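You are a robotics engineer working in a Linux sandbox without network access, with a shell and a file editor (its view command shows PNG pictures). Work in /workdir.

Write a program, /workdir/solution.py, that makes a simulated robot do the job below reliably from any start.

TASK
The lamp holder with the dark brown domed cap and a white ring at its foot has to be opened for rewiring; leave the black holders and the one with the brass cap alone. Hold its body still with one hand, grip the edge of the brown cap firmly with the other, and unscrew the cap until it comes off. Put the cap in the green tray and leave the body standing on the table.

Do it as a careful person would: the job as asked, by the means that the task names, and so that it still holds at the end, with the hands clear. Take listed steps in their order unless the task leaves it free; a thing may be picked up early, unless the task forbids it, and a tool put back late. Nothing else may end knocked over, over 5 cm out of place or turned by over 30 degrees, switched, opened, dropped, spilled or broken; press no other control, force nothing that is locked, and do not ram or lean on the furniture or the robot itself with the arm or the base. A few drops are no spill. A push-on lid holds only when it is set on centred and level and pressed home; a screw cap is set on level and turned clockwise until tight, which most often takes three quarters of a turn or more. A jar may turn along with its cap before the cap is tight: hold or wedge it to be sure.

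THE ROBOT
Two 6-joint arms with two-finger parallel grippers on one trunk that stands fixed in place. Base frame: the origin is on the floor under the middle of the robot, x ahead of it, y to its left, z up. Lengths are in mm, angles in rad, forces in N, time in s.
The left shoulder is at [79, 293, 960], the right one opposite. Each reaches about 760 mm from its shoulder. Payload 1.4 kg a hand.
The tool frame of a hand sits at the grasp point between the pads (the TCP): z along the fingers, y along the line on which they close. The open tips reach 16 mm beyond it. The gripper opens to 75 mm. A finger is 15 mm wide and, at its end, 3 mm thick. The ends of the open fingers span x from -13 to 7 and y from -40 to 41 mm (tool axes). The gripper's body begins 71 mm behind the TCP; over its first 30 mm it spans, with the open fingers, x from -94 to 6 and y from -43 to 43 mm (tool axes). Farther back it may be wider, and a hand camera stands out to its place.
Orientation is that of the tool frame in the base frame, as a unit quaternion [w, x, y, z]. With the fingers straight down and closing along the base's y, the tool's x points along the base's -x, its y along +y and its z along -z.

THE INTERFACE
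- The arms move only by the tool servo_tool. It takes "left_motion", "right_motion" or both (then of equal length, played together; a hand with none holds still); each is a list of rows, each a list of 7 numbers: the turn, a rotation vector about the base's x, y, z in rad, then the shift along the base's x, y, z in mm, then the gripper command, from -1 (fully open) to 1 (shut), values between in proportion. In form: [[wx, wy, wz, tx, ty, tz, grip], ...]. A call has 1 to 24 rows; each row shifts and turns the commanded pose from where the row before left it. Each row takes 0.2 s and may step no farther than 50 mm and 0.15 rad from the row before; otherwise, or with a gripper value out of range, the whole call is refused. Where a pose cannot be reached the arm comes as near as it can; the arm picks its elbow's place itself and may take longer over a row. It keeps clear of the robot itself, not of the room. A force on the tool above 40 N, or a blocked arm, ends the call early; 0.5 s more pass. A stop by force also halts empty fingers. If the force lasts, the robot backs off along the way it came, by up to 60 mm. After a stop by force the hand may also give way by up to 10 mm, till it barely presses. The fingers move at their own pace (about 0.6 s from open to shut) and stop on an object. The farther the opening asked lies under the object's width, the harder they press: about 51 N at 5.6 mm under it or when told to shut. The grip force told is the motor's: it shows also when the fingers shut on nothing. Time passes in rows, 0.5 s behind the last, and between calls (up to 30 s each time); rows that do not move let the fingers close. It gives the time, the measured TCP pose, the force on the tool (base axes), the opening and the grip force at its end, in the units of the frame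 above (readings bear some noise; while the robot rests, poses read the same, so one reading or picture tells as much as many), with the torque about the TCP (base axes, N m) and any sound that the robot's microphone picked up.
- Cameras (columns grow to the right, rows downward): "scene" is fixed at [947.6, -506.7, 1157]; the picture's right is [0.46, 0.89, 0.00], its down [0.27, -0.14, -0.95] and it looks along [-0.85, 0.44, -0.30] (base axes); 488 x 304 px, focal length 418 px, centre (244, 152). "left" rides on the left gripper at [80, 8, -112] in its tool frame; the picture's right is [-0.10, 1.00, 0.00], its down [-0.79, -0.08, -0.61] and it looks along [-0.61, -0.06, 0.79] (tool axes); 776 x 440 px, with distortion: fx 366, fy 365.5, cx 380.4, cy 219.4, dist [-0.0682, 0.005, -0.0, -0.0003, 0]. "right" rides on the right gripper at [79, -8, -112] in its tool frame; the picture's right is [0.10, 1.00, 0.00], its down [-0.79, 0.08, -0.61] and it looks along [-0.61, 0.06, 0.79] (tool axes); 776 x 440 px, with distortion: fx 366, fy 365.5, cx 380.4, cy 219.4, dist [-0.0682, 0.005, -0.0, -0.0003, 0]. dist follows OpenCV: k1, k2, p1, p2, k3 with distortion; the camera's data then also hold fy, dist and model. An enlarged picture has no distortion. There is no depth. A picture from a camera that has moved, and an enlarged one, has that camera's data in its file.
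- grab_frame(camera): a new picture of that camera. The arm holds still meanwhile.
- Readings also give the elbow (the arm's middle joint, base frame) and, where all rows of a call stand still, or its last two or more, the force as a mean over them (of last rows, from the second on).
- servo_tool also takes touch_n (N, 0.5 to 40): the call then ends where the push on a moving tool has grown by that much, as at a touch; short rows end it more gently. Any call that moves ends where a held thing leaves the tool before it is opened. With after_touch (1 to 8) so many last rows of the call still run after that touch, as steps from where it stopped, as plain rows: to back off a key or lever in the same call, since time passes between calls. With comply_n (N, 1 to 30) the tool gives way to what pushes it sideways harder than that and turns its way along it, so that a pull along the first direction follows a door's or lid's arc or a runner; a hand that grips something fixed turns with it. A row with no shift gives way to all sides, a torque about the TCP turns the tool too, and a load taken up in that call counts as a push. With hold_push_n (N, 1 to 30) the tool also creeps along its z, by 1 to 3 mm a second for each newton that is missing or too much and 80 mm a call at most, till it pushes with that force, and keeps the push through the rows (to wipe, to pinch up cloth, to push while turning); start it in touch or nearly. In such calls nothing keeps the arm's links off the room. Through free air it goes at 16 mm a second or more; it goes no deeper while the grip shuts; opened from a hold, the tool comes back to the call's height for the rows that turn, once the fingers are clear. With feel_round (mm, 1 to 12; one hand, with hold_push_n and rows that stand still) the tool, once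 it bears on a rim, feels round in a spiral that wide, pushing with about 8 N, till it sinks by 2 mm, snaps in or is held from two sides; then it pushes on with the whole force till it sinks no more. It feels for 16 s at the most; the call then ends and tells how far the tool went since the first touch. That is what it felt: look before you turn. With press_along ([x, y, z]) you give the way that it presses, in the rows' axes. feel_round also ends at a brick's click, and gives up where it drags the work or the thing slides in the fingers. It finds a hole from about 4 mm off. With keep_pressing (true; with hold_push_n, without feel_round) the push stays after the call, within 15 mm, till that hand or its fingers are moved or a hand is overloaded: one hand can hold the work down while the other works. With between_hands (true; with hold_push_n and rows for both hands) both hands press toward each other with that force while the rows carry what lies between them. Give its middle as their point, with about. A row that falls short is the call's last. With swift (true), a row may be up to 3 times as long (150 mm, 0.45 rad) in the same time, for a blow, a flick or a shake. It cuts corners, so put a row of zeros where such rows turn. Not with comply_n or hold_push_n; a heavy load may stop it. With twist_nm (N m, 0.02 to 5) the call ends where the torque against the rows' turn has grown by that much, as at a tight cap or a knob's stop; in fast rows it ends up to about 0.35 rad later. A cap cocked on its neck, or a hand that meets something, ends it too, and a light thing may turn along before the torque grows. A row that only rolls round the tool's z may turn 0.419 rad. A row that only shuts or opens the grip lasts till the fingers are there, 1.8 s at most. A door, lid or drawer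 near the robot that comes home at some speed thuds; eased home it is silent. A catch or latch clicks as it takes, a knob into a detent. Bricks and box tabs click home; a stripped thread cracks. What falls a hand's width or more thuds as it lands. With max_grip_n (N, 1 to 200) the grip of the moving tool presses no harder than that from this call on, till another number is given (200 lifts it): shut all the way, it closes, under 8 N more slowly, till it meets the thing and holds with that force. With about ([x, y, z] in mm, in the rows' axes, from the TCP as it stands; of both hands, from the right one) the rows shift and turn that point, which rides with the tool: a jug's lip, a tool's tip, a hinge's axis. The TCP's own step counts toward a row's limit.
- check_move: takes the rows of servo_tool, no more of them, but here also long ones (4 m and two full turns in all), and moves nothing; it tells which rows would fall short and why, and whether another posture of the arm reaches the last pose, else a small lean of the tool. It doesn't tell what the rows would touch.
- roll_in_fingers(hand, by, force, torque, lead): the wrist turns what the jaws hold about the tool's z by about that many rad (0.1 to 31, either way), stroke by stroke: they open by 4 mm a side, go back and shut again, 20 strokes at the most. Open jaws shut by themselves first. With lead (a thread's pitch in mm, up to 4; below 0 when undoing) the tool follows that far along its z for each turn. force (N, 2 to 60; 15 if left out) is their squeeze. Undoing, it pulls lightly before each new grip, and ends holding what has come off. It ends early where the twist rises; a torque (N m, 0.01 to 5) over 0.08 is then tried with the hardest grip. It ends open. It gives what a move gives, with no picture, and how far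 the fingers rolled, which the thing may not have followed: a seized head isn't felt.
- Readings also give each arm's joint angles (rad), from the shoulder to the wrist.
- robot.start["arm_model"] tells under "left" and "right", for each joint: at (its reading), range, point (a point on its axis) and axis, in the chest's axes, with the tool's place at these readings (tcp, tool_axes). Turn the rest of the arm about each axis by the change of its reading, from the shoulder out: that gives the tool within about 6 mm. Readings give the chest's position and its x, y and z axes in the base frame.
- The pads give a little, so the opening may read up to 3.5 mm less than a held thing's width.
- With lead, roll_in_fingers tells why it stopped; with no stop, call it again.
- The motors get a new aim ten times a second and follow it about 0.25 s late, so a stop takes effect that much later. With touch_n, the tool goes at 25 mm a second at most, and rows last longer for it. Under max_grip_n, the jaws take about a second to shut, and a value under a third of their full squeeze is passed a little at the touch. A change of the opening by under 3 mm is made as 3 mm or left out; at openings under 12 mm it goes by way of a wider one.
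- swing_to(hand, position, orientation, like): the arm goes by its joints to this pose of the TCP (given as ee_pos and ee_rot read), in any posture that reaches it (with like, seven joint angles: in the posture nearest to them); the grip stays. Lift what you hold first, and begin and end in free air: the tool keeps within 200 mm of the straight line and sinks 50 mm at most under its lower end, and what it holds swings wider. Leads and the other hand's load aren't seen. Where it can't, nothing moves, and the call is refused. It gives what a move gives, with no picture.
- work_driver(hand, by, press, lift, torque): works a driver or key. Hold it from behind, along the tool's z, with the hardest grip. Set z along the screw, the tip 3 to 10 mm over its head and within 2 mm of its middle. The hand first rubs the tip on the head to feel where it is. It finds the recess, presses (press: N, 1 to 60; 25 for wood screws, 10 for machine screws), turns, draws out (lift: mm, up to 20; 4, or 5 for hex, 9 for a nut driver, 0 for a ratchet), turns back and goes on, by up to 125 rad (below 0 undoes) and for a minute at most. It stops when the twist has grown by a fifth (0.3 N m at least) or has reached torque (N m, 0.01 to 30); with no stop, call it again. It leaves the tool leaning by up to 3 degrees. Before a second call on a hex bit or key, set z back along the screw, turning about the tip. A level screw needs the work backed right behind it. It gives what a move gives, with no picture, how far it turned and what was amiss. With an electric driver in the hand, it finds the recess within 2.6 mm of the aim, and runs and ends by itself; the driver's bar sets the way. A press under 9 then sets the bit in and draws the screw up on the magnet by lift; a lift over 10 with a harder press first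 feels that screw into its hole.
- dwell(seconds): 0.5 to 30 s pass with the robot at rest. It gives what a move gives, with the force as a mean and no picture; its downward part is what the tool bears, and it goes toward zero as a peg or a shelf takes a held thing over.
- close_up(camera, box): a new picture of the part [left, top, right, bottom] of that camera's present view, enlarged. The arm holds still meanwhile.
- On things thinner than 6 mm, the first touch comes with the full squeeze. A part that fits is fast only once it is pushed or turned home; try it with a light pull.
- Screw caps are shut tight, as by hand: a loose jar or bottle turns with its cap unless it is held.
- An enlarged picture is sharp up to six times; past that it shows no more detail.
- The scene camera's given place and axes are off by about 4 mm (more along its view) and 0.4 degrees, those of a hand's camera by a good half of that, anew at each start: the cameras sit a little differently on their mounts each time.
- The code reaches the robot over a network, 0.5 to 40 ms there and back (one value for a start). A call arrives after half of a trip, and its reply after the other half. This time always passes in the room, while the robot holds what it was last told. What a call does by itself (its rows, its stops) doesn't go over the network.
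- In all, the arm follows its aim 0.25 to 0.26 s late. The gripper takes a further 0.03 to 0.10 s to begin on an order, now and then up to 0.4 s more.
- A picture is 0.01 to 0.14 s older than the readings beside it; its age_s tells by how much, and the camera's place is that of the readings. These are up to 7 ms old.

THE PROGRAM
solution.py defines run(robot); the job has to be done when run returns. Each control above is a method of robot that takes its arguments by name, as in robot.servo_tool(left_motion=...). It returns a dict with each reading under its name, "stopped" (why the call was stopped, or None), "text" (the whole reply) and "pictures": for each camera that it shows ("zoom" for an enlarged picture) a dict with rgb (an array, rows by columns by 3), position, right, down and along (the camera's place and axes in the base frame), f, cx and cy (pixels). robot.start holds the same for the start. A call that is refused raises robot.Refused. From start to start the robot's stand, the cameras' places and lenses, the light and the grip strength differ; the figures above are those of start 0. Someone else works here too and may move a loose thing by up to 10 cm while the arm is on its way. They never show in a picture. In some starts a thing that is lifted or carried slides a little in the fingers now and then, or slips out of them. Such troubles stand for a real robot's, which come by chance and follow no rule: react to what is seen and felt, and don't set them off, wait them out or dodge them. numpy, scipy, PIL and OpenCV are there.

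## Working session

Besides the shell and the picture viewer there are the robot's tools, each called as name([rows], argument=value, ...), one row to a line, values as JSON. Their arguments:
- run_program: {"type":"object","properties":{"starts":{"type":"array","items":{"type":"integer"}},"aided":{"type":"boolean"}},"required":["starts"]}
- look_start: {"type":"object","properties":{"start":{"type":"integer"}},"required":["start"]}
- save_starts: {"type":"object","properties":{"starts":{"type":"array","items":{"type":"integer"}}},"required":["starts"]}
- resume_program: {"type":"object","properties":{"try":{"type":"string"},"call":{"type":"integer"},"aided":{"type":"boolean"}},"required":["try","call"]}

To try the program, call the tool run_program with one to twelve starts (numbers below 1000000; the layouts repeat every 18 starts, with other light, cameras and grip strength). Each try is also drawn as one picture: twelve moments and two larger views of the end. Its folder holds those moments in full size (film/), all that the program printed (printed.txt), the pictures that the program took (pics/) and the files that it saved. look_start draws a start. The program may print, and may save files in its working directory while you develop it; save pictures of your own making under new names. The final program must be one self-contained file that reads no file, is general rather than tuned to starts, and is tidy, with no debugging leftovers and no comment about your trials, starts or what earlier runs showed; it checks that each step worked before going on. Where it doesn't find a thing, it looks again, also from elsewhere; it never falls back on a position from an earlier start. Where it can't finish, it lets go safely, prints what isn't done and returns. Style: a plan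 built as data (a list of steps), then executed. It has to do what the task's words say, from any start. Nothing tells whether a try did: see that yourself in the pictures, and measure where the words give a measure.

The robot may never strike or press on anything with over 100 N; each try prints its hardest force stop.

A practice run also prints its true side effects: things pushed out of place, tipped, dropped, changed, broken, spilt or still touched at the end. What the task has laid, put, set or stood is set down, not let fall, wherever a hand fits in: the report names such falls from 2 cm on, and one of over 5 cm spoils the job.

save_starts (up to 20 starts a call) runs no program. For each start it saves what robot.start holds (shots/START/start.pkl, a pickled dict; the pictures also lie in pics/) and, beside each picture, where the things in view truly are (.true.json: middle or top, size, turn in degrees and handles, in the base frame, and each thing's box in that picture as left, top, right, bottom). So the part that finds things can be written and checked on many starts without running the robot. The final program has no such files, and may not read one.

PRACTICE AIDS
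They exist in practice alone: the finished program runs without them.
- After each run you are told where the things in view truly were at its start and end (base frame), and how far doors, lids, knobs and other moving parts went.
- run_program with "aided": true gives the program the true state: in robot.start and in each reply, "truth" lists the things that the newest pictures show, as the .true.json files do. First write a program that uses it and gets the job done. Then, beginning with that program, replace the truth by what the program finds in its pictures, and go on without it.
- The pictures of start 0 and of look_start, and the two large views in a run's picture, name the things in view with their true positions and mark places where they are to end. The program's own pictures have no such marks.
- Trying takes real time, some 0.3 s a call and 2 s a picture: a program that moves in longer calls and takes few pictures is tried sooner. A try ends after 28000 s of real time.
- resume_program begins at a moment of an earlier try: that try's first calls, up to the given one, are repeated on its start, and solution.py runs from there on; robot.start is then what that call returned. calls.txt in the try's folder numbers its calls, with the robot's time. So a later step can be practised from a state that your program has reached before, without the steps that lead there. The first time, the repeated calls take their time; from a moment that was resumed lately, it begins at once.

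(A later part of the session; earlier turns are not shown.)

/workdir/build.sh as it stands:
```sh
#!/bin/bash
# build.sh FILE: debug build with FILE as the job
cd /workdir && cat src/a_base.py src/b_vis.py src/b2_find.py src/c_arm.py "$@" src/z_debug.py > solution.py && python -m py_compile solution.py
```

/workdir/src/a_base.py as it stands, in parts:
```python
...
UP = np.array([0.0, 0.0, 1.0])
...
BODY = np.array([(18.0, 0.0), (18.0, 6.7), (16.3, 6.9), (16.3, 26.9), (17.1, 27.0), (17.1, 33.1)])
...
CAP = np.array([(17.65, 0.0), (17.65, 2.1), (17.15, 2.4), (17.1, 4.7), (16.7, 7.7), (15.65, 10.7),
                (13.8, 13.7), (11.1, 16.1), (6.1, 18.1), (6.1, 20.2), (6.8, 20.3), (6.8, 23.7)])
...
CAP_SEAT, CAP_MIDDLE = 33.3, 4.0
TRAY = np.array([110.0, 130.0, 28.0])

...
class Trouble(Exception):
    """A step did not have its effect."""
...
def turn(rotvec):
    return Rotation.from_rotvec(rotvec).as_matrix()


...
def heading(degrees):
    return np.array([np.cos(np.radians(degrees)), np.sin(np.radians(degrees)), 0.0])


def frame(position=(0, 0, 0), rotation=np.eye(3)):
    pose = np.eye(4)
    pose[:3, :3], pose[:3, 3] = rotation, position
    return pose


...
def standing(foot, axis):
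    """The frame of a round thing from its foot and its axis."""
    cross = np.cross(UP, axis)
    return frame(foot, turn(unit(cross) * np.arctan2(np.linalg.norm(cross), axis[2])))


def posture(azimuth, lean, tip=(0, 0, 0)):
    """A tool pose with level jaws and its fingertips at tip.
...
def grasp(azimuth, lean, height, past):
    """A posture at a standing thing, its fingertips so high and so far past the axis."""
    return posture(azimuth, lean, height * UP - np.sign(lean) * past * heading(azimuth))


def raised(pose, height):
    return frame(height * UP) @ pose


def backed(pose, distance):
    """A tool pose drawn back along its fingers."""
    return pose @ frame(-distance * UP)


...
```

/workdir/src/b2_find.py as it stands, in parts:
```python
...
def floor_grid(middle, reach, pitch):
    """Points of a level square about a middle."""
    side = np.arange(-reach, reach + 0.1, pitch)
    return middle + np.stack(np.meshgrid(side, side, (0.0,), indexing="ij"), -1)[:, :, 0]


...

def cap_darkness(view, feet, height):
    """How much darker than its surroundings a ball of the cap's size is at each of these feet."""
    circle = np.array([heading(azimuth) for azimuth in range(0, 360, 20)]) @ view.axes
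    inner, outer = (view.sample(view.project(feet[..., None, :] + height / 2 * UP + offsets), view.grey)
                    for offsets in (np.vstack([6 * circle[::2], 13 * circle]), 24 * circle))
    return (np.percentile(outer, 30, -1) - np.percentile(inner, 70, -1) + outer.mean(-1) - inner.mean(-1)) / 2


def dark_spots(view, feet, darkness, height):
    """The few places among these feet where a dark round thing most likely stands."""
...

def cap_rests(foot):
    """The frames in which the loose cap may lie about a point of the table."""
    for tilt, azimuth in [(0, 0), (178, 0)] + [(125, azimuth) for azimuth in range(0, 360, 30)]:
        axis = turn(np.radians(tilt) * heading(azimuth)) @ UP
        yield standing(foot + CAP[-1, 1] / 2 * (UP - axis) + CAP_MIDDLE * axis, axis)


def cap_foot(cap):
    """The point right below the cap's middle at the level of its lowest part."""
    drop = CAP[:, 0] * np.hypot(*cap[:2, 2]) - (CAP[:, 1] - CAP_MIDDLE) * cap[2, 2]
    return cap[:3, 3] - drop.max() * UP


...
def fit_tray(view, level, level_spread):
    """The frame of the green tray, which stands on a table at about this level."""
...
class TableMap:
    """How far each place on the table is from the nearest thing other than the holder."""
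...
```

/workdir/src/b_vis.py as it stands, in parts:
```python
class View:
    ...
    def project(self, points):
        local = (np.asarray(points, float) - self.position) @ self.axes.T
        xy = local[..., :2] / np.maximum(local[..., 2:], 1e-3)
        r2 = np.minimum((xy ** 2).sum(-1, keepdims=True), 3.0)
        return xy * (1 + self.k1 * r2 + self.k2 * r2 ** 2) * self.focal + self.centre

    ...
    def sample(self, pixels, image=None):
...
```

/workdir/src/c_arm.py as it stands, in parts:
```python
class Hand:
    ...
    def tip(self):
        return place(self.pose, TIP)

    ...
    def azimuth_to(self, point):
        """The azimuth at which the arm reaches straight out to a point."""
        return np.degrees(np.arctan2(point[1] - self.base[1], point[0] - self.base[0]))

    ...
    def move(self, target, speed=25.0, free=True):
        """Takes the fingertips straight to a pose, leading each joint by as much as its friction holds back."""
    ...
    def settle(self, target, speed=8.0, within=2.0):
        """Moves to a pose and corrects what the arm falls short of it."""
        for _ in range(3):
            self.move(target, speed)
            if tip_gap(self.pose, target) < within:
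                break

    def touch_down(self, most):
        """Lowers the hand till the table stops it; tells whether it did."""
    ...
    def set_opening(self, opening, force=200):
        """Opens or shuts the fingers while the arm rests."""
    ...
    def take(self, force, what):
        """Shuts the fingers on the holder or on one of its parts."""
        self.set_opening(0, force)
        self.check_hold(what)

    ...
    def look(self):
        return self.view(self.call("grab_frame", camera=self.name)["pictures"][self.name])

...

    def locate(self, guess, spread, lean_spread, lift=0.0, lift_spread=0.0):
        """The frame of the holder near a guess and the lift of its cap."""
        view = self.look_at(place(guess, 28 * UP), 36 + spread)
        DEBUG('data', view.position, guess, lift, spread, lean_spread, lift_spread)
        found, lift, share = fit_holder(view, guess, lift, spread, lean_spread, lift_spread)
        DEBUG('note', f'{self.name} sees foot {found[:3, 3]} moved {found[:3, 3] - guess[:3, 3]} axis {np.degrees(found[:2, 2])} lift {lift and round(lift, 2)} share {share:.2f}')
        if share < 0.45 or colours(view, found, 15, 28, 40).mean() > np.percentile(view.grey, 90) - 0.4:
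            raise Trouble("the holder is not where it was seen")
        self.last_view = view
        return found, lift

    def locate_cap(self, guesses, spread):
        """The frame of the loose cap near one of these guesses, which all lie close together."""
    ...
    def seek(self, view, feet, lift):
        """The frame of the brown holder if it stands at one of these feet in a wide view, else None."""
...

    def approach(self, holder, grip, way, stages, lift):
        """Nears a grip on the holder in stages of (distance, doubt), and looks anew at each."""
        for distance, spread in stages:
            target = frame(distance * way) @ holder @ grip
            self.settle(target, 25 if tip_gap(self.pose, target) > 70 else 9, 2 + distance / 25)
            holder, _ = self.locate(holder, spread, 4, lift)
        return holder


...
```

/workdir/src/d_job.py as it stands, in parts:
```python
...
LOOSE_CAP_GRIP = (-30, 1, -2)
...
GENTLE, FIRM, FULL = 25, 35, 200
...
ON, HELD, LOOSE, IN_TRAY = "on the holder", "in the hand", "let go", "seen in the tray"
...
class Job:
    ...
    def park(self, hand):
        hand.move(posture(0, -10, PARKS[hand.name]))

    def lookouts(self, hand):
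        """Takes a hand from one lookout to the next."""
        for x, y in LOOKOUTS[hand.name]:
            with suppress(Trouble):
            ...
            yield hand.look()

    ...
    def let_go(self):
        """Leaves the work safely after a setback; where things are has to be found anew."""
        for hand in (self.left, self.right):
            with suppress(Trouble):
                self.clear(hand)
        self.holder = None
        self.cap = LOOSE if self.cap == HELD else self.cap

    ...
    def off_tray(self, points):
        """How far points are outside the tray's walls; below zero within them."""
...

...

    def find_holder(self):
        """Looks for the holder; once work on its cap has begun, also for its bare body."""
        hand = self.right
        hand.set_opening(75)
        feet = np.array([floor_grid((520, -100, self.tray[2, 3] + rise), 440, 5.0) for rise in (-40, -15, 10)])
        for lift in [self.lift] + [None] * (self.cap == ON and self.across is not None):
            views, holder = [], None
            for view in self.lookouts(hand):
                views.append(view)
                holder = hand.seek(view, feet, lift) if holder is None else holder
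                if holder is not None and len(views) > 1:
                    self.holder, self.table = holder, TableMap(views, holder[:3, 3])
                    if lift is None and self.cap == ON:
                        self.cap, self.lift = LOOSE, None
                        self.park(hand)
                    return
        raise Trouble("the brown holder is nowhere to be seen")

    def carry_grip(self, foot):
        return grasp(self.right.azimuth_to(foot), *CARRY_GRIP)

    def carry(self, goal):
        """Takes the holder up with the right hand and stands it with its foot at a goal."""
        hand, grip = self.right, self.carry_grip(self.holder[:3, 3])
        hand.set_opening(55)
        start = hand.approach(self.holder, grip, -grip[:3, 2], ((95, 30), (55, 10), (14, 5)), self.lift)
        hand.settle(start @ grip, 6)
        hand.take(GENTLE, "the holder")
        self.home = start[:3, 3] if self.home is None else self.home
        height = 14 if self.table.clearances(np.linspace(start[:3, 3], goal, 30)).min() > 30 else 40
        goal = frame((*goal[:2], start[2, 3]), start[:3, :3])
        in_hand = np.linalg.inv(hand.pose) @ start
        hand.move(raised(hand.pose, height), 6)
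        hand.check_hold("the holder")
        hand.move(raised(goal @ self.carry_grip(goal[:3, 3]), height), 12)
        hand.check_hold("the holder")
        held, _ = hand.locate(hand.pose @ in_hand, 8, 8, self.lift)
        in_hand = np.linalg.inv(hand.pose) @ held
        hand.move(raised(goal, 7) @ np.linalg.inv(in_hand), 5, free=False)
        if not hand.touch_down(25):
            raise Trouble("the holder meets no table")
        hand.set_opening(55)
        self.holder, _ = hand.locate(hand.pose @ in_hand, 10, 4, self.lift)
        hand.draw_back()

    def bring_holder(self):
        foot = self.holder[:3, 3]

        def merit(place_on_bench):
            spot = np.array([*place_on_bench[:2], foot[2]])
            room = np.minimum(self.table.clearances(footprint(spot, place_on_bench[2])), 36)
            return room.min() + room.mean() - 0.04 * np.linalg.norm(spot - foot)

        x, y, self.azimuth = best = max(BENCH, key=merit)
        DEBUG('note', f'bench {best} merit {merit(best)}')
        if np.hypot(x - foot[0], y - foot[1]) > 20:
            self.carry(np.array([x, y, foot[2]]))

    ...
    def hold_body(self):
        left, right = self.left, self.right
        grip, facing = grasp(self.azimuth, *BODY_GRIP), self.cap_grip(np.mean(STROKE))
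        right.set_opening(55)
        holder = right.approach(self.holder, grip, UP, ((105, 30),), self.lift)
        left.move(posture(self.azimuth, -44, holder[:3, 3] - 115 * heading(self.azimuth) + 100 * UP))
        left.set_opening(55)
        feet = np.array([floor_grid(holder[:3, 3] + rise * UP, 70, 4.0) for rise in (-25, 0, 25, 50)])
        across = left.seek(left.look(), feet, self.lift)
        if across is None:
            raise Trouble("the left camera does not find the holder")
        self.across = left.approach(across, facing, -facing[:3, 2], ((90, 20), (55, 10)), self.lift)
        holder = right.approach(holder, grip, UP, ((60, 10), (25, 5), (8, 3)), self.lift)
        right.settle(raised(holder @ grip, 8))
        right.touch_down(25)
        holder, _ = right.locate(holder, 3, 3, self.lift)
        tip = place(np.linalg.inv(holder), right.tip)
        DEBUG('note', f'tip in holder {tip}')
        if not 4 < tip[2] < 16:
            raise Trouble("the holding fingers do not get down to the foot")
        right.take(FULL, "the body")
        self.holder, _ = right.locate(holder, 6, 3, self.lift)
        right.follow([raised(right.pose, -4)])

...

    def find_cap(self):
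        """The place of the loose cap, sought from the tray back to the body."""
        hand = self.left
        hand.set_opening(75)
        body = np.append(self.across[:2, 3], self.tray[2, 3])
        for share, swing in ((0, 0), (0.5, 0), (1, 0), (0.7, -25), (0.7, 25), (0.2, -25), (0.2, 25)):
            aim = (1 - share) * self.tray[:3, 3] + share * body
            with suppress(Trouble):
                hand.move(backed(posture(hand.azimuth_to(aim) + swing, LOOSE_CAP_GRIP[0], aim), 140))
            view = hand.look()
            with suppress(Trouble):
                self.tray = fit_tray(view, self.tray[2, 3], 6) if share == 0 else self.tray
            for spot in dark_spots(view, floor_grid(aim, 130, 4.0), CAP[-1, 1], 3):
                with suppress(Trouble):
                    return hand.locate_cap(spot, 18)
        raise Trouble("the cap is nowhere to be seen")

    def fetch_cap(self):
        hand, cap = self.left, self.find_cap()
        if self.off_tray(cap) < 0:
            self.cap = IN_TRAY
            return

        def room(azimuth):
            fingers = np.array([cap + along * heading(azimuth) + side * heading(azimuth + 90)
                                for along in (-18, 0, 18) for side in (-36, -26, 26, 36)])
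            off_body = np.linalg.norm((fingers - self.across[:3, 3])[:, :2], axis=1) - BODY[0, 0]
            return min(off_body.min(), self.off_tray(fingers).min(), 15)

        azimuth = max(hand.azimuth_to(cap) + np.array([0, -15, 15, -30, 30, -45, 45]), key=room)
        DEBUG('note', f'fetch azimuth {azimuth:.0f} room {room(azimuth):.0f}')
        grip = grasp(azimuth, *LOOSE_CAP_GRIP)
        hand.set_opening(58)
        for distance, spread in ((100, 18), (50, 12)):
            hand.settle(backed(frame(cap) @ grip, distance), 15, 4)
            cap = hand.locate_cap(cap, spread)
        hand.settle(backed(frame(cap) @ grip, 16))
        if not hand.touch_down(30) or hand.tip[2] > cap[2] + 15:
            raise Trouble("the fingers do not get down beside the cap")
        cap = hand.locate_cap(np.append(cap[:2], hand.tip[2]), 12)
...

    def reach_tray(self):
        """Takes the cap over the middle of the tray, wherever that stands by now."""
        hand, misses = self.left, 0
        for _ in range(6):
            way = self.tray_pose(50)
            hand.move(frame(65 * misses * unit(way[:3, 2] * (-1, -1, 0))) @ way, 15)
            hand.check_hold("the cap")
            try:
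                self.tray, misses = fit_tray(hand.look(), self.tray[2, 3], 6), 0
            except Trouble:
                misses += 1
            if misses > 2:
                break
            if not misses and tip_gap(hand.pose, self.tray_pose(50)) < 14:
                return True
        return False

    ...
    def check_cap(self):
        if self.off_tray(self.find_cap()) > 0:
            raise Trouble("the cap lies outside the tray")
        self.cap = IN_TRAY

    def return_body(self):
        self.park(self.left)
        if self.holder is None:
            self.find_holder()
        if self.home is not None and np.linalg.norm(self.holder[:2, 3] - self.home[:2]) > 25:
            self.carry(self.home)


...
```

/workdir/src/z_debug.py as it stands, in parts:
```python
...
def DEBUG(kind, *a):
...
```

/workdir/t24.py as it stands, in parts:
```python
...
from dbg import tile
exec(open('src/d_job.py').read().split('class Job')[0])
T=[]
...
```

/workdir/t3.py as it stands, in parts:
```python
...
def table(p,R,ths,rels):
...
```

View /workdir/pics/a.png

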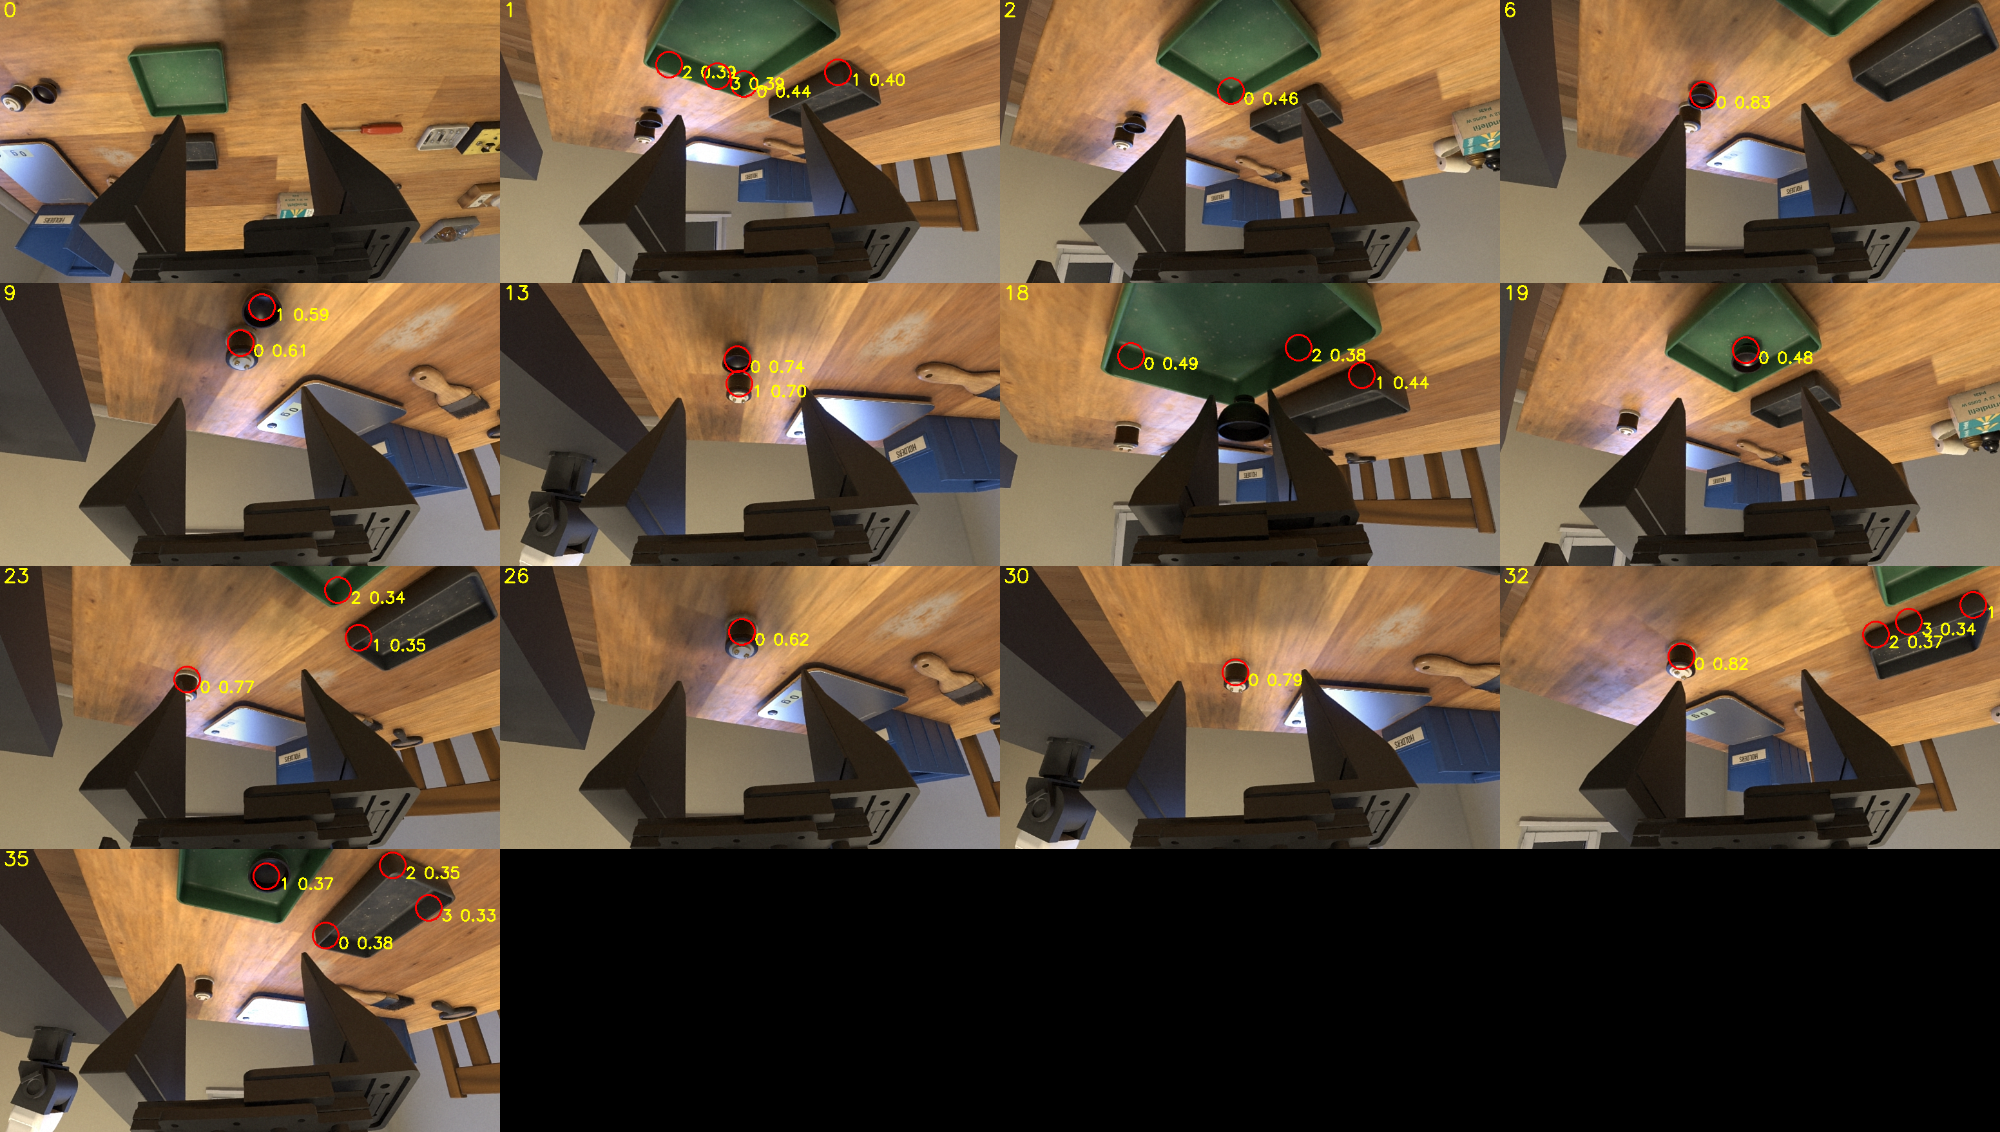

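```bash
cd /workdir && python - <<'E'
p='src/b2_find.py'; s=open(p).read()
s=s.replace('''def cap_darkness(view, feet, height):
    """How much darker than its surroundings a ball of the cap's size is at each of these feet."""''','''def part_darkness(view, feet, height):
    """How much darker than its surroundings a ball as large as the cap or the bare body is at each of these feet."""''')
s=s.replace("""view.sample(view.project(feet[..., None, :] + height / 2 * UP + offsets), view.grey)
""","""view.sample(view.project(feet[..., None, :] + height / 2 * UP + offsets))[..., 1]
""")
s=s.replace("""def cap_rests(foot):
    \"\"\"The frames in which the loose cap may lie about a point of the table.\"\"\"
    for tilt, azimuth in [(0, 0), (178, 0)] + [(125, azimuth) for azimuth in range(0, 360, 30)]:
        axis = turn(np.radians(tilt) * heading(azimuth)) @ UP
        yield standing(foot + CAP[-1, 1] / 2 * (UP - axis) + CAP_MIDDLE * axis, axis)
""","""def cap_rests(foot):
    \"\"\"The frames in which the loose cap may lie about a point of the table.\"\"\"
    axes = [turn(np.radians(tilt) * heading(azimuth)) @ UP for tilt, azimuth in CAP_RESTS]
    return [standing(foot + CAP[-1, 1] / 2 * (UP - axis) + CAP_MIDDLE * axis, axis) for axis in axes]
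""")
open(p,'w').write(s)
p='src/a_base.py'; s=open(p).read()
s=s.replace("TRAY = np","""# The ways in which a loose cap can rest: its tilt, and the azimuth of that tilt's axis.
CAP_RESTS = [(0, 0), (178, 0)] + [(125, azimuth) for azimuth in range(0, 360, 30)]
TRAY = np""")
open(p,'w').write(s)

p='src/c_arm.py'; s=open(p).read()
s=s.replace('''    def approach(self, holder''','''    def survey(self, start, end):
        """Looks aslant over the table between two points; yields where a cap or a bare body may be."""
        self.set_opening(75)
        for share, swing in ((0, 0), (0.5, 0), (1, 0), (0.7, -25), (0.7, 25), (0.2, -25), (0.2, 25)):
            aim = (1 - share) * start + share * end
            with suppress(Trouble):
                self.move(backed(posture(self.azimuth_to(aim) + swing, -30, aim), 140))
            yield from dark_spots(self.look(), floor_grid(aim + 6 * UP, 140, 4.0), part_darkness, CAP[-1, 1])

    def approach(self, holder''')
open(p,'w').write(s)

p='src/d_job.py'; s=open(p).read()
a=s.index("    def find_holder("); b=s.index("    def carry_grip")
s=s[:a]+'''    def find_holder(self):
        """Looks for the holder; once work on its cap has begun, also for its bare body."""
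        hand, views, holder = self.right, [], None
        hand.set_opening(75)
        feet = np.array([floor_grid((520, -100, self.tray[2, 3] + rise), 440, 5.0) for rise in (-40, -15, 10)])
        for view in self.lookouts(hand):
            views.append(view)
            holder = hand.seek(view, feet, self.lift) if holder is None else holder
            if holder is not None and len(views) > 1:
                self.holder, self.table = holder, TableMap(views, holder[:3, 3])
                return
        if self.across is None:
            raise Trouble("the brown holder is nowhere to be seen")
        self.find_body()
        self.cap, self.lift = LOOSE, None
        self.park(hand)

    def find_body(self):
        for spot in self.right.survey(self.holder[:3, 3], self.home):
            with suppress(Trouble):
                self.holder, _ = self.right.locate(frame(spot), 24, 4, None, least=0.6)
                return
        raise Trouble("the body is nowhere to be seen")

'''+s[b:]
a=s.index("    def find_cap("); b=s.index("    def reach_tray")
s=s[:a]+'''    def find_cap(self):
        """The frame of the loose cap, sought from the tray back to the body."""
        hand = self.left
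        for spot in hand.survey(self.tray[:3, 3], np.append(self.across[:2, 3], self.tray[2, 3])):
            with suppress(Trouble):
                cap = hand.locate_cap(cap_rests(spot), 16)
                with suppress(Trouble):
                    self.tray = fit_tray(hand.look(), self.tray[2, 3], 6)
                return cap
        raise Trouble("the cap is nowhere to be seen")

    def fetch_cap(self):
        hand, cap = self.left, self.find_cap()
        foot = cap_foot(cap)
        if self.off_tray(foot) < 0:
            self.cap = IN_TRAY
            return

        def room(azimuth):
            fingers = np.array([foot + along * heading(azimuth) + side * heading(azimuth + 90)
                                for along in (-18, 0, 18) for side in (-36, -26, 26, 36)])
            off_body = np.linalg.norm((fingers - self.across[:3, 3])[:, :2], axis=1) - BODY[0, 0]
            return min(off_body.min(), self.off_tray(fingers).min(), 15)

        azimuth = max(hand.azimuth_to(foot) + np.array([0, -15, 15, -30, 30, -45, 45]), key=room)
        DEBUG('note', f'fetch azimuth {azimuth:.0f} room {room(azimuth):.0f}')
        grip = grasp(azimuth, *LOOSE_CAP_GRIP)
        hand.set_opening(58)
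        for distance, spread in ((100, 18), (50, 12), (16, 8)):
            hand.settle(backed(frame(cap_foot(cap)) @ grip, distance), 15, 2 + distance / 25)
            cap = hand.locate_cap([cap], spread)
        hand.move(raised(frame(cap_foot(cap)) @ grip, 6), 6)
        if not hand.touch_down(20) or hand.tip[2] > cap_foot(cap)[2] + 10:
            raise Trouble("the fingers do not get down beside the cap")
        hand.take(FIRM, "the cap")
        self.cap = HELD
        hand.move(raised(hand.pose, 46), 6)

'''+s[b:]
s=s.replace("if self.off_tray(self.find_cap()) > 0:","if self.off_tray(self.find_cap()[:3, 3]) > 0:")
s=s.replace('''        self.park(self.left)
        if self.holder is None:
            self.find_holder()
        if self.home is not None and np.linalg.norm(self.holder[:2, 3] - self.home[:2]) > 25:
            self.carry(self.home)
''','''        self.park(self.left)
        self.find_body()
        if np.linalg.norm(self.holder[:2, 3] - self.home[:2]) > 25:
            self.carry(self.home)
''')
s=s.replace('''        self.holder = None
        self.cap = LOOSE if''','''        self.cap = LOOSE if''')
s=s.replace('''        x, y, self.azimuth = best''','''        self.home = foot if self.home is None else self.home
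        x, y, self.azimuth = best''')
s=s.replace('''        self.home = start[:3, 3] if self.home is None else self.home
''','''        self.home = start[:3, 3] if self.bench_visits == 0 else self.home
''') if False else s
s=s.replace("hand.locate(hand.pose @ in_hand, 8, 8, self.lift)","hand.locate(hand.pose @ in_hand, 14, 8, self.lift)")
open(p,'w').write(s)
E
grep -n "home" src/d_job.py
```

```text
37:    The right hand knows the holder, its home and the table; the left one knows the tray, and the holder as "across".
44:        self.holder = self.home = self.tray = self.table = self.azimuth = self.across = None
130:        for spot in self.right.survey(self.holder[:3, 3], self.home):
146:        self.home = start[:3, 3] if self.home is None else self.home
171:        self.home = foot if self.home is None else self.home
337:        if np.linalg.norm(self.holder[:2, 3] - self.home[:2]) > 25:
338:            self.carry(self.home)
```

```bash
cd /workdir && python - <<'E'
p='src/d_job.py'; s=open(p).read()
s=s.replace('''        self.home = foot if self.home is None else self.home
        x, y, self.azimuth''','''        x, y, self.azimuth''')
s=s.replace('''        holder = right.approach(self.holder, grip, UP, ((105, 30),), self.lift)
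''','''        holder = right.approach(self.holder, grip, UP, ((105, 30),), self.lift)
        self.home = holder[:3, 3] if self.home is None else self.home
''')
open(p,'w').write(s)
p='src/c_arm.py'; s=open(p).read()
s=s.replace("lift=0.0, lift_spread=0.0):\n        \"\"\"The frame of the holder near","lift=0.0, lift_spread=0.0, least=0.45):\n        \"\"\"The frame of the holder near")
s=s.replace("if share < 0.45 or","if share < least or")
s=s.replace("            yield from dark_spots(self.look(), floor_grid(aim + 6 * UP, 140, 4.0), part_darkness, CAP[-1, 1])","            yield from dark_spots(self.look(), floor_grid(aim + 6 * UP, 140, 4.0), part_darkness, CAP[-1, 1]) + [aim]")
open(p,'w').write(s)
E
./build.sh src/d_job.py; grep -h "right sees.*lift None" runs/017_start*/trace.txt | awk '{print $NF}' | sort -n | tr '\n' ' '
```

```text
0.62 0.64 0.66 0.70 0.70 0.71 0.71 0.72 0.72 0.72 0.72 0.73 0.73 0.74 0.75 0.75 0.76 0.77 0.77 0.78 0.78 0.78 0.79 0.79 0.79 0.79 0.80 0.80 0.80 0.80 0.80 0.80 0.81 0.81 0.82 0.82 0.82 0.82 0.82 0.82 0.83 0.83 0.83 0.83 0.83 0.84 0.84 0.84 0.85 0.85 0.85 0.86 0.86 0.87 0.88 
```

run_program(starts=[14,17,100,101,102,103,104,105,106,107,108,109])

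```text
start 14: the program ran to its end; ended at 277 s after 284 calls; force stops 0; side effects: none; picture: runs/019_start14/film.png
truly, at the start (base frame, mm): brown lamp holder middle [420.0, -90.0, 780.0], turned 180.0 degrees; sorting tray middle [320.0, 90.0, 774.0], turned 180.0 degrees; brown lamp holder cap middle [420.0, -90.0, 805.0], turned 180.0 degrees; sorting tray middle [478.0, 60.0, 774.0], turned 179.0 degrees; kitchen scale tare button middle [452.0, -345.0, 779.0], slid to -0.0 (shut 0.0, open 2.0); kitchen scale middle [538.0, -290.0, 769.0], turned -90.0 degrees; screwdriver middle [445.0, 399.0, 768.0], turned 0.0 degrees; dusting brush middle [670.0, -150.0, 768.0], turned -6.0 degrees; lot two bulb carton flap middle [685.0, 254.0, 783.0], turned to 0.0 degrees (shut 0.0, open 170.0); bulb carton middle [686.0, 295.0, 785.0], turned 178.0 degrees
truly, at the end (base frame, mm): brown lamp holder middle [421.0, -89.0, 780.0], turned -179.0 degrees; sorting tray middle [326.0, 85.0, 774.0], turned -180.0 degrees; brown lamp holder cap middle [333.0, 71.0, 776.0], turned 22.0 degrees; kitchen scale tare button middle [452.0, -345.0, 779.0], slid to -0.0 (shut 0.0, open 2.0); screwdriver middle [445.0, 399.0, 768.0], turned 0.0 degrees; kitchen scale middle [538.0, -290.0, 769.0], turned -90.0 degrees; sorting tray middle [478.0, 60.0, 774.0], turned 179.0 degrees
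truly, parts that move: kitchen scale tare button slides from 0 (shut) to 2 (open) mm: -0 at the start, -0 to -0 on the way, -0 at the end; lot two bulb carton flap turns from 0 (shut) to 170 (open) degrees: 0 at the start, 0 to 0 on the way, 0 at the end; lot one bulb carton flap turns from 0 (shut) to 170 (open) degrees: 0 at the start, 0 to 0 on the way, 0 at the end
The cap lies in the green tray and the body stands on the table.

start 17: the program ran to its end; ended at 283 s after 290 calls; force stops 0; side effects: none; picture: runs/019_start17/film.png
truly, at the start (base frame, mm): brown lamp holder middle [520.0, -90.0, 780.0], turned 180.0 degrees; sorting tray middle [420.0, 90.0, 774.0], turned 180.0 degrees; sorting tray middle [578.0, 60.0, 774.0], turned 179.0 degrees; brown lamp holder cap middle [520.0, -90.0, 805.0], turned 180.0 degrees; kitchen scale tare button middle [552.0, -345.0, 779.0], slid to -0.0 (shut 0.0, open 2.0); screwdriver middle [545.0, 399.0, 768.0], turned 0.0 degrees
truly, at the end (base frame, mm): brown lamp holder middle [522.0, -90.0, 780.0], turned 179.0 degrees; sorting tray middle [422.0, 89.0, 774.0], turned 180.0 degrees; brown lamp holder cap middle [439.0, 83.0, 776.0], turned 22.0 degrees; kitchen scale tare button middle [552.0, -345.0, 779.0], slid to -0.0 (shut 0.0, open 2.0); screwdriver middle [545.0, 399.0, 768.0], turned 0.0 degrees; sorting tray middle [578.0, 60.0, 774.0], turned 179.0 degrees; kitchen scale middle [638.0, -290.0, 769.0], turned -90.0 degrees
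truly, parts that move: kitchen scale tare button slides from 0 (shut) to 2 (open) mm: -0 at the start, -0 to -0 on the way, -0 at the end; lot two bulb carton flap turns from 0 (shut) to 170 (open) degrees: 0 at the start, 0 to 0 on the way, 0 at the end
The cap lies in the green tray and the body stands on the table.

start 100: the program ran to its end; ended at 292 s after 294 calls; force stops 0; side effects: none; picture: runs/019_start100/film.png
truly, at the start (base frame, mm): brown lamp holder middle [420.0, -90.0, 780.0], turned 180.0 degrees; sorting tray middle [320.0, 90.0, 774.0], turned 180.0 degrees; brown lamp holder cap middle [420.0, -90.0, 805.0], turned 180.0 degrees; sorting tray middle [478.0, 60.0, 774.0], turned 179.0 degrees; kitchen scale tare button middle [452.0, -345.0, 779.0], slid to -0.0 (shut 0.0, open 2.0); kitchen scale middle [538.0, -290.0, 769.0], turned -90.0 degrees; screwdriver middle [445.0, 399.0, 768.0], turned 0.0 degrees; dusting brush middle [670.0, -150.0, 768.0], turned -6.0 degrees; lot two bulb carton flap middle [685.0, 254.0, 783.0], turned to 0.0 degrees (shut 0.0, open 170.0)
truly, at the end (base frame, mm): brown lamp holder middle [421.0, -88.0, 780.0], turned -180.0 degrees; brown lamp holder cap middle [328.0, 81.0, 776.0], turned 18.0 degrees; sorting tray middle [326.0, 86.0, 774.0], turned -180.0 degrees; screwdriver middle [445.0, 399.0, 768.0], turned 0.0 degrees; kitchen scale middle [538.0, -290.0, 769.0], turned -90.0 degrees; sorting tray middle [478.0, 60.0, 774.0], turned 179.0 degrees
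truly, parts that move: kitchen scale tare button slides from 0 (shut) to 2 (open) mm: -0 at the start, -0 to -0 on the way, -0 at the end; lot two bulb carton flap turns from 0 (shut) to 170 (open) degrees: 0 at the start, 0 to 0 on the way, 0 at the end; lot one bulb carton flap turns from 0 (shut) to 170 (open) degrees: 0 at the start, 0 to 0 on the way, 0 at the end
The cap lies in the green tray and the body stands on the table.

start 101: the program ran to its end; ended at 277 s after 280 calls; force stops 0; side effects: none; picture: runs/019_start101/film.png
truly, at the start (base frame, mm): brown lamp holder middle [520.0, -90.0, 780.0], turned 180.0 degrees; sorting tray middle [420.0, 90.0, 774.0], turned 180.0 degrees; brown lamp holder cap middle [520.0, -90.0, 805.0], turned 180.0 degrees; sorting tray middle [578.0, 60.0, 774.0], turned 179.0 degrees; kitchen scale tare button middle [552.0, -345.0, 779.0], slid to -0.0 (shut 0.0, open 2.0); kitchen scale middle [638.0, -290.0, 769.0], turned -90.0 degrees; screwdriver middle [545.0, 399.0, 768.0], turned 0.0 degrees
truly, at the end (base frame, mm): brown lamp holder middle [521.0, -91.0, 780.0], turned 178.0 degrees; sorting tray middle [423.0, 88.0, 774.0], turned -180.0 degrees; brown lamp holder cap middle [426.0, 80.0, 776.0], turned 28.0 degrees; screwdriver middle [545.0, 399.0, 768.0], turned 0.0 degrees; kitchen scale middle [638.0, -290.0, 769.0], turned -90.0 degrees; sorting tray middle [578.0, 60.0, 774.0], turned 179.0 degrees
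truly, parts that move: kitchen scale tare button slides from 0 (shut) to 2 (open) mm: -0 at the start, -0 to -0 on the way, -0 at the end; lot two bulb carton flap turns from 0 (shut) to 170 (open) degrees: 0 at the start, 0 to 0 on the way, 0 at the end
The cap lies in the green tray and the body stands on the table.

start 102: the program ran to its end; ended at 276 s after 278 calls; force stops 0; side effects: none; picture: runs/019_start102/film.png
truly, at the start (base frame, mm): brown lamp holder middle [420.0, -90.0, 780.0], turned 180.0 degrees; brown lamp holder cap middle [420.0, -90.0, 805.0], turned 180.0 degrees; sorting tray middle [320.0, 90.0, 774.0], turned 180.0 degrees; sorting tray middle [478.0, 60.0, 774.0], turned 179.0 degrees; kitchen scale tare button middle [452.0, -345.0, 779.0], slid to -0.0 (shut 0.0, open 2.0); kitchen scale middle [538.0, -290.0, 769.0], turned -90.0 degrees; screwdriver middle [445.0, 399.0, 768.0], turned 0.0 degrees; dusting brush middle [670.0, -150.0, 768.0], turned -6.0 degrees; lot two bulb carton flap middle [685.0, 254.0, 783.0], turned to 0.0 degrees (shut 0.0, open 170.0); bulb carton middle [686.0, 295.0, 785.0], turned 178.0 degrees
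truly, at the end (base frame, mm): brown lamp holder middle [420.0, -89.0, 780.0], turned 179.0 degrees; brown lamp holder cap middle [334.0, 82.0, 776.0], turned 10.0 degrees; sorting tray middle [324.0, 87.0, 774.0], turned -180.0 degrees; kitchen scale middle [538.0, -290.0, 769.0], turned -90.0 degrees; sorting tray middle [478.0, 60.0, 774.0], turned 179.0 degrees
truly, parts that move: kitchen scale tare button slides from 0 (shut) to 2 (open) mm: -0 at the start, -0 to -0 on the way, -0 at the end; lot two bulb carton flap turns from 0 (shut) to 170 (open) degrees: 0 at the start, 0 to 0 on the way, 0 at the end; lot one bulb carton flap turns from 0 (shut) to 170 (open) degrees: 0 at the start, 0 to 0 on the way, 0 at the end
The cap lies in the green tray and the body stands on the table.

start 103: the program ran to its end; ended at 1057 s after 1110 calls; force stops 0; side effects: none; picture: runs/019_start103/film.png
truly, at the start (base frame, mm): brown lamp holder middle [520.0, -90.0, 780.0], turned 180.0 degrees; sorting tray middle [420.0, 90.0, 774.0], turned 180.0 degrees; brown lamp holder cap middle [520.0, -90.0, 805.0], turned 180.0 degrees; sorting tray middle [578.0, 60.0, 774.0], turned 179.0 degrees; screwdriver middle [545.0, 399.0, 768.0], turned 0.0 degrees; kitchen scale middle [638.0, -290.0, 769.0], turned -90.0 degrees
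truly, at the end (base frame, mm): brown lamp holder middle [406.0, -177.0, 780.0], turned 175.0 degrees; brown lamp holder cap middle [406.0, -177.0, 808.0], turned 6.0 degrees; sorting tray middle [420.0, 90.0, 774.0], turned 180.0 degrees; kitchen scale tare button middle [552.0, -345.0, 779.0], slid to -0.0 (shut 0.0, open 2.0); screwdriver middle [545.0, 399.0, 768.0], turned 0.0 degrees; sorting tray middle [578.0, 60.0, 774.0], turned 179.0 degrees; kitchen scale middle [638.0, -290.0, 769.0], turned -90.0 degrees
truly, parts that move: kitchen scale tare button slides from 0 (shut) to 2 (open) mm: -0 at the start, -0 to -0 on the way, -0 at the end; lot two bulb carton flap turns from 0 (shut) to 170 (open) degrees: 0 at the start, 0 to 0 on the way, 0 at the end
Could not unscrew the cap: the fingers do not get to the cap's edge
Could not unscrew the cap: the fingers do not get to the cap's edge
Could not stand the holder where both hands fit: the holder is not where it was seen
Could not unscrew the cap: the fingers do not get to the cap's edge
Could not hold the body: the left camera does not find the holder
Could not unscrew the cap: the fingers do not get to the cap's edge
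Could not unscrew the cap: the fingers do not get to the cap's edge
Could not unscrew the cap: the fingers do not get to the cap's edge
Not done: unscrew the cap; pick up the loose cap; lay the cap in the green tray; let go of the body; see the cap lie in the tray; stand the body back in its place; take the hands away

start 104: the program ran to its end; ended at 271 s after 279 calls; force stops 0; side effects: none; picture: runs/019_start104/film.png
truly, at the start (base frame, mm): brown lamp holder middle [420.0, -90.0, 780.0], turned 180.0 degrees; sorting tray middle [320.0, 90.0, 774.0], turned 180.0 degrees; brown lamp holder cap middle [420.0, -90.0, 805.0], turned 180.0 degrees; sorting tray middle [478.0, 60.0, 774.0], turned 179.0 degrees; kitchen scale tare button middle [452.0, -345.0, 779.0], slid to -0.0 (shut 0.0, open 2.0); kitchen scale middle [538.0, -290.0, 769.0], turned -90.0 degrees; screwdriver middle [445.0, 399.0, 768.0], turned 0.0 degrees; lot two bulb carton flap middle [685.0, 254.0, 783.0], turned to 0.0 degrees (shut 0.0, open 170.0); dusting brush middle [670.0, -150.0, 768.0], turned -6.0 degrees; bulb carton middle [686.0, 295.0, 785.0], turned 178.0 degrees
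truly, at the end (base frame, mm): brown lamp holder middle [422.0, -90.0, 780.0], turned -179.0 degrees; brown lamp holder cap middle [328.0, 79.0, 776.0], turned 18.0 degrees; sorting tray middle [325.0, 85.0, 774.0], turned -180.0 degrees; screwdriver middle [445.0, 399.0, 768.0], turned 0.0 degrees; kitchen scale middle [538.0, -290.0, 769.0], turned -90.0 degrees; sorting tray middle [478.0, 60.0, 774.0], turned 179.0 degrees
truly, parts that move: kitchen scale tare button slides from 0 (shut) to 2 (open) mm: -0 at the start, -0 to -0 on the way, -0 at the end; lot two bulb carton flap turns from 0 (shut) to 170 (open) degrees: 0 at the start, 0 to 0 on the way, 0 at the end; lot one bulb carton flap turns from 0 (shut) to 170 (open) degrees: 0 at the start, 0 to 0 on the way, 0 at the end
The cap lies in the green tray and the body stands on the table.

start 105: the program ran to its end; ended at 277 s after 286 calls; force stops 0; side effects: none; picture: runs/019_start105/film.png
truly, at the start (base frame, mm): brown lamp holder middle [520.0, -90.0, 780.0], turned 180.0 degrees; sorting tray middle [420.0, 90.0, 774.0], turned 180.0 degrees; brown lamp holder cap middle [520.0, -90.0, 805.0], turned 180.0 degrees; sorting tray middle [578.0, 60.0, 774.0], turned 179.0 degrees; screwdriver middle [545.0, 399.0, 768.0], turned 0.0 degrees; kitchen scale tare button middle [552.0, -345.0, 779.0], slid to -0.0 (shut 0.0, open 2.0); kitchen scale middle [638.0, -290.0, 769.0], turned -90.0 degrees
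truly, at the end (base frame, mm): brown lamp holder middle [520.0, -92.0, 780.0], turned 180.0 degrees; sorting tray middle [422.0, 89.0, 774.0], turned -180.0 degrees; brown lamp holder cap middle [433.0, 71.0, 776.0], turned 15.0 degrees; screwdriver middle [545.0, 399.0, 768.0], turned 0.0 degrees; sorting tray middle [578.0, 60.0, 774.0], turned 179.0 degrees; kitchen scale middle [638.0, -290.0, 769.0], turned -90.0 degrees
truly, parts that move: kitchen scale tare button slides from 0 (shut) to 2 (open) mm: -0 at the start, -0 to -0 on the way, -0 at the end; lot two bulb carton flap turns from 0 (shut) to 170 (open) degrees: 0 at the start, 0 to 0 on the way, 0 at the end; lot one bulb carton flap turns from 0 (shut) to 170 (open) degrees: 0 at the start, 0 to 0 on the way, 0 at the end
The cap lies in the green tray and the body stands on the table.

start 106: the program ran to its end; ended at 283 s after 292 calls; force stops 0; side effects: none; picture: runs/019_start106/film.png
truly, at the start (base frame, mm): brown lamp holder middle [420.0, -90.0, 780.0], turned 180.0 degrees; brown lamp holder cap middle [420.0, -90.0, 805.0], turned 180.0 degrees; sorting tray middle [320.0, 90.0, 774.0], turned 180.0 degrees; kitchen scale tare button middle [452.0, -345.0, 779.0], slid to -0.0 (shut 0.0, open 2.0); sorting tray middle [478.0, 60.0, 774.0], turned 179.0 degrees; kitchen scale middle [538.0, -290.0, 769.0], turned -90.0 degrees; dusting brush middle [670.0, -150.0, 768.0], turned -6.0 degrees; screwdriver middle [445.0, 399.0, 768.0], turned 0.0 degrees; lot two bulb carton flap middle [685.0, 254.0, 783.0], turned to 0.0 degrees (shut 0.0, open 170.0)
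truly, at the end (base frame, mm): brown lamp holder middle [422.0, -92.0, 780.0], turned 178.0 degrees; brown lamp holder cap middle [330.0, 80.0, 776.0], turned 27.0 degrees; sorting tray middle [325.0, 84.0, 774.0], turned 180.0 degrees; kitchen scale tare button middle [452.0, -345.0, 779.0], slid to -0.0 (shut 0.0, open 2.0); screwdriver middle [445.0, 399.0, 768.0], turned 0.0 degrees; kitchen scale middle [538.0, -290.0, 769.0], turned -90.0 degrees; sorting tray middle [478.0, 60.0, 774.0], turned 179.0 degrees
truly, parts that move: kitchen scale tare button slides from 0 (shut) to 2 (open) mm: -0 at the start, -0 to -0 on the way, -0 at the end; lot two bulb carton flap turns from 0 (shut) to 170 (open) degrees: 0 at the start, 0 to 0 on the way, 0 at the end; lot one bulb carton flap turns from 0 (shut) to 170 (open) degrees: 0 at the start, 0 to 0 on the way, 0 at the end
The cap lies in the green tray and the body stands on the table.

start 107: the program ran to its end; ended at 1376 s after 1466 calls; force stops 0; side effects: none; picture: runs/019_start107/film.png
truly, at the start (base frame, mm): brown lamp holder middle [520.0, -90.0, 780.0], turned 180.0 degrees; sorting tray middle [420.0, 90.0, 774.0], turned 180.0 degrees; sorting tray middle [578.0, 60.0, 774.0], turned 179.0 degrees; brown lamp holder cap middle [520.0, -90.0, 805.0], turned 180.0 degrees; screwdriver middle [545.0, 399.0, 768.0], turned 0.0 degrees; kitchen scale tare button middle [552.0, -345.0, 779.0], slid to -0.0 (shut 0.0, open 2.0)
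truly, at the end (base frame, mm): brown lamp holder middle [410.0, -189.0, 780.0], turned 176.0 degrees; brown lamp holder cap middle [410.0, -189.0, 808.0], turned 27.0 degrees; sorting tray middle [420.0, 90.0, 774.0], turned 180.0 degrees; kitchen scale tare button middle [552.0, -345.0, 779.0], slid to -0.0 (shut 0.0, open 2.0); screwdriver middle [545.0, 399.0, 768.0], turned 0.0 degrees; sorting tray middle [578.0, 60.0, 774.0], turned 179.0 degrees; kitchen scale middle [638.0, -290.0, 769.0], turned -90.0 degrees
truly, parts that move: kitchen scale tare button slides from 0 (shut) to 2 (open) mm: -0 at the start, -0 to -0 on the way, -0 at the end; lot two bulb carton flap turns from 0 (shut) to 170 (open) degrees: 0 at the start, 0 to 0 on the way, 0 at the end
Could not unscrew the cap: the fingers do not get to the cap's edge
Could not unscrew the cap: the fingers do not get to the cap's edge
Could not unscrew the cap: the fingers do not get to the cap's edge
Could not unscrew the cap: the fingers do not get to the cap's edge
Could not unscrew the cap: the fingers do not get to the cap's edge
Could not unscrew the cap: the fingers do not get to the cap's edge
Could not unscrew the cap: the fingers do not get to the cap's edge
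Could not unscrew the cap: the fingers do not get to the cap's edge
Not done: unscrew the cap; pick up the loose cap; lay the cap in the green tray; let go of the body; see the cap lie in the tray; stand the body back in its place; take the hands away

start 108: the program ran to its end; ended at 276 s after 284 calls; force stops 0; side effects: none; picture: runs/019_start108/film.png
truly, at the start (base frame, mm): brown lamp holder middle [470.0, -40.0, 780.0], turned 180.0 degrees; sorting tray middle [370.0, 140.0, 774.0], turned 180.0 degrees; sorting tray middle [528.0, 110.0, 774.0], turned 179.0 degrees; brown lamp holder cap middle [470.0, -40.0, 805.0], turned 180.0 degrees; kitchen scale tare button middle [502.0, -295.0, 779.0], slid to -0.0 (shut 0.0, open 2.0); screwdriver middle [495.0, 449.0, 768.0], turned 0.0 degrees; kitchen scale middle [588.0, -240.0, 769.0], turned -90.0 degrees; lot two bulb carton flap middle [735.0, 304.0, 783.0], turned to 0.0 degrees (shut 0.0, open 170.0)
truly, at the end (base frame, mm): brown lamp holder middle [470.0, -43.0, 780.0], turned 177.0 degrees; brown lamp holder cap middle [382.0, 137.0, 776.0], turned 16.0 degrees; sorting tray middle [374.0, 138.0, 774.0], turned -180.0 degrees; kitchen scale tare button middle [502.0, -295.0, 779.0], slid to -0.0 (shut 0.0, open 2.0); sorting tray middle [528.0, 110.0, 774.0], turned 179.0 degrees; screwdriver middle [495.0, 449.0, 768.0], turned 0.0 degrees; kitchen scale middle [588.0, -240.0, 769.0], turned -90.0 degrees
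truly, parts that move: kitchen scale tare button slides from 0 (shut) to 2 (open) mm: -0 at the start, -0 to -0 on the way, -0 at the end; lot two bulb carton flap turns from 0 (shut) to 170 (open) degrees: 0 at the start, 0 to 0 on the way, 0 at the end; lot one bulb carton flap turns from 0 (shut) to 170 (open) degrees: 0 at the start, 0 to 0 on the way, 0 at the end
The cap lies in the green tray and the body stands on the table.

start 109: the program ran to its end; ended at 302 s after 302 calls; force stops 0; side effects: none; picture: runs/019_start109/film.png
truly, at the start (base frame, mm): brown lamp holder middle [420.0, -90.0, 780.0], turned 180.0 degrees; brown lamp holder cap middle [420.0, -90.0, 805.0], turned 180.0 degrees; sorting tray middle [320.0, 90.0, 774.0], turned 180.0 degrees; sorting tray middle [478.0, 60.0, 774.0], turned 179.0 degrees; kitchen scale tare button middle [452.0, -345.0, 779.0], slid to -0.0 (shut 0.0, open 2.0); kitchen scale middle [538.0, -290.0, 769.0], turned -90.0 degrees; dusting brush middle [670.0, -150.0, 768.0], turned -6.0 degrees
truly, at the end (base frame, mm): brown lamp holder middle [419.0, -89.0, 780.0], turned -178.0 degrees; brown lamp holder cap middle [332.0, 86.0, 776.0], turned 36.0 degrees; sorting tray middle [325.0, 85.0, 774.0], turned 180.0 degrees; kitchen scale tare button middle [452.0, -345.0, 779.0], slid to -0.0 (shut 0.0, open 2.0); screwdriver middle [445.0, 399.0, 768.0], turned 0.0 degrees; kitchen scale middle [538.0, -290.0, 769.0], turned -90.0 degrees; sorting tray middle [478.0, 60.0, 774.0], turned 179.0 degrees
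truly, parts that move: kitchen scale tare button slides from 0 (shut) to 2 (open) mm: -0 at the start, -0 to -0 on the way, -0 at the end; lot two bulb carton flap turns from 0 (shut) to 170 (open) degrees: 0 at the start, 0 to 0 on the way, 0 at the end; lot one bulb carton flap turns from 0 (shut) to 170 (open) degrees: 0 at the start, 0 to 0 on the way, 0 at the end
The cap lies in the green tray and the body stands on the table.
```

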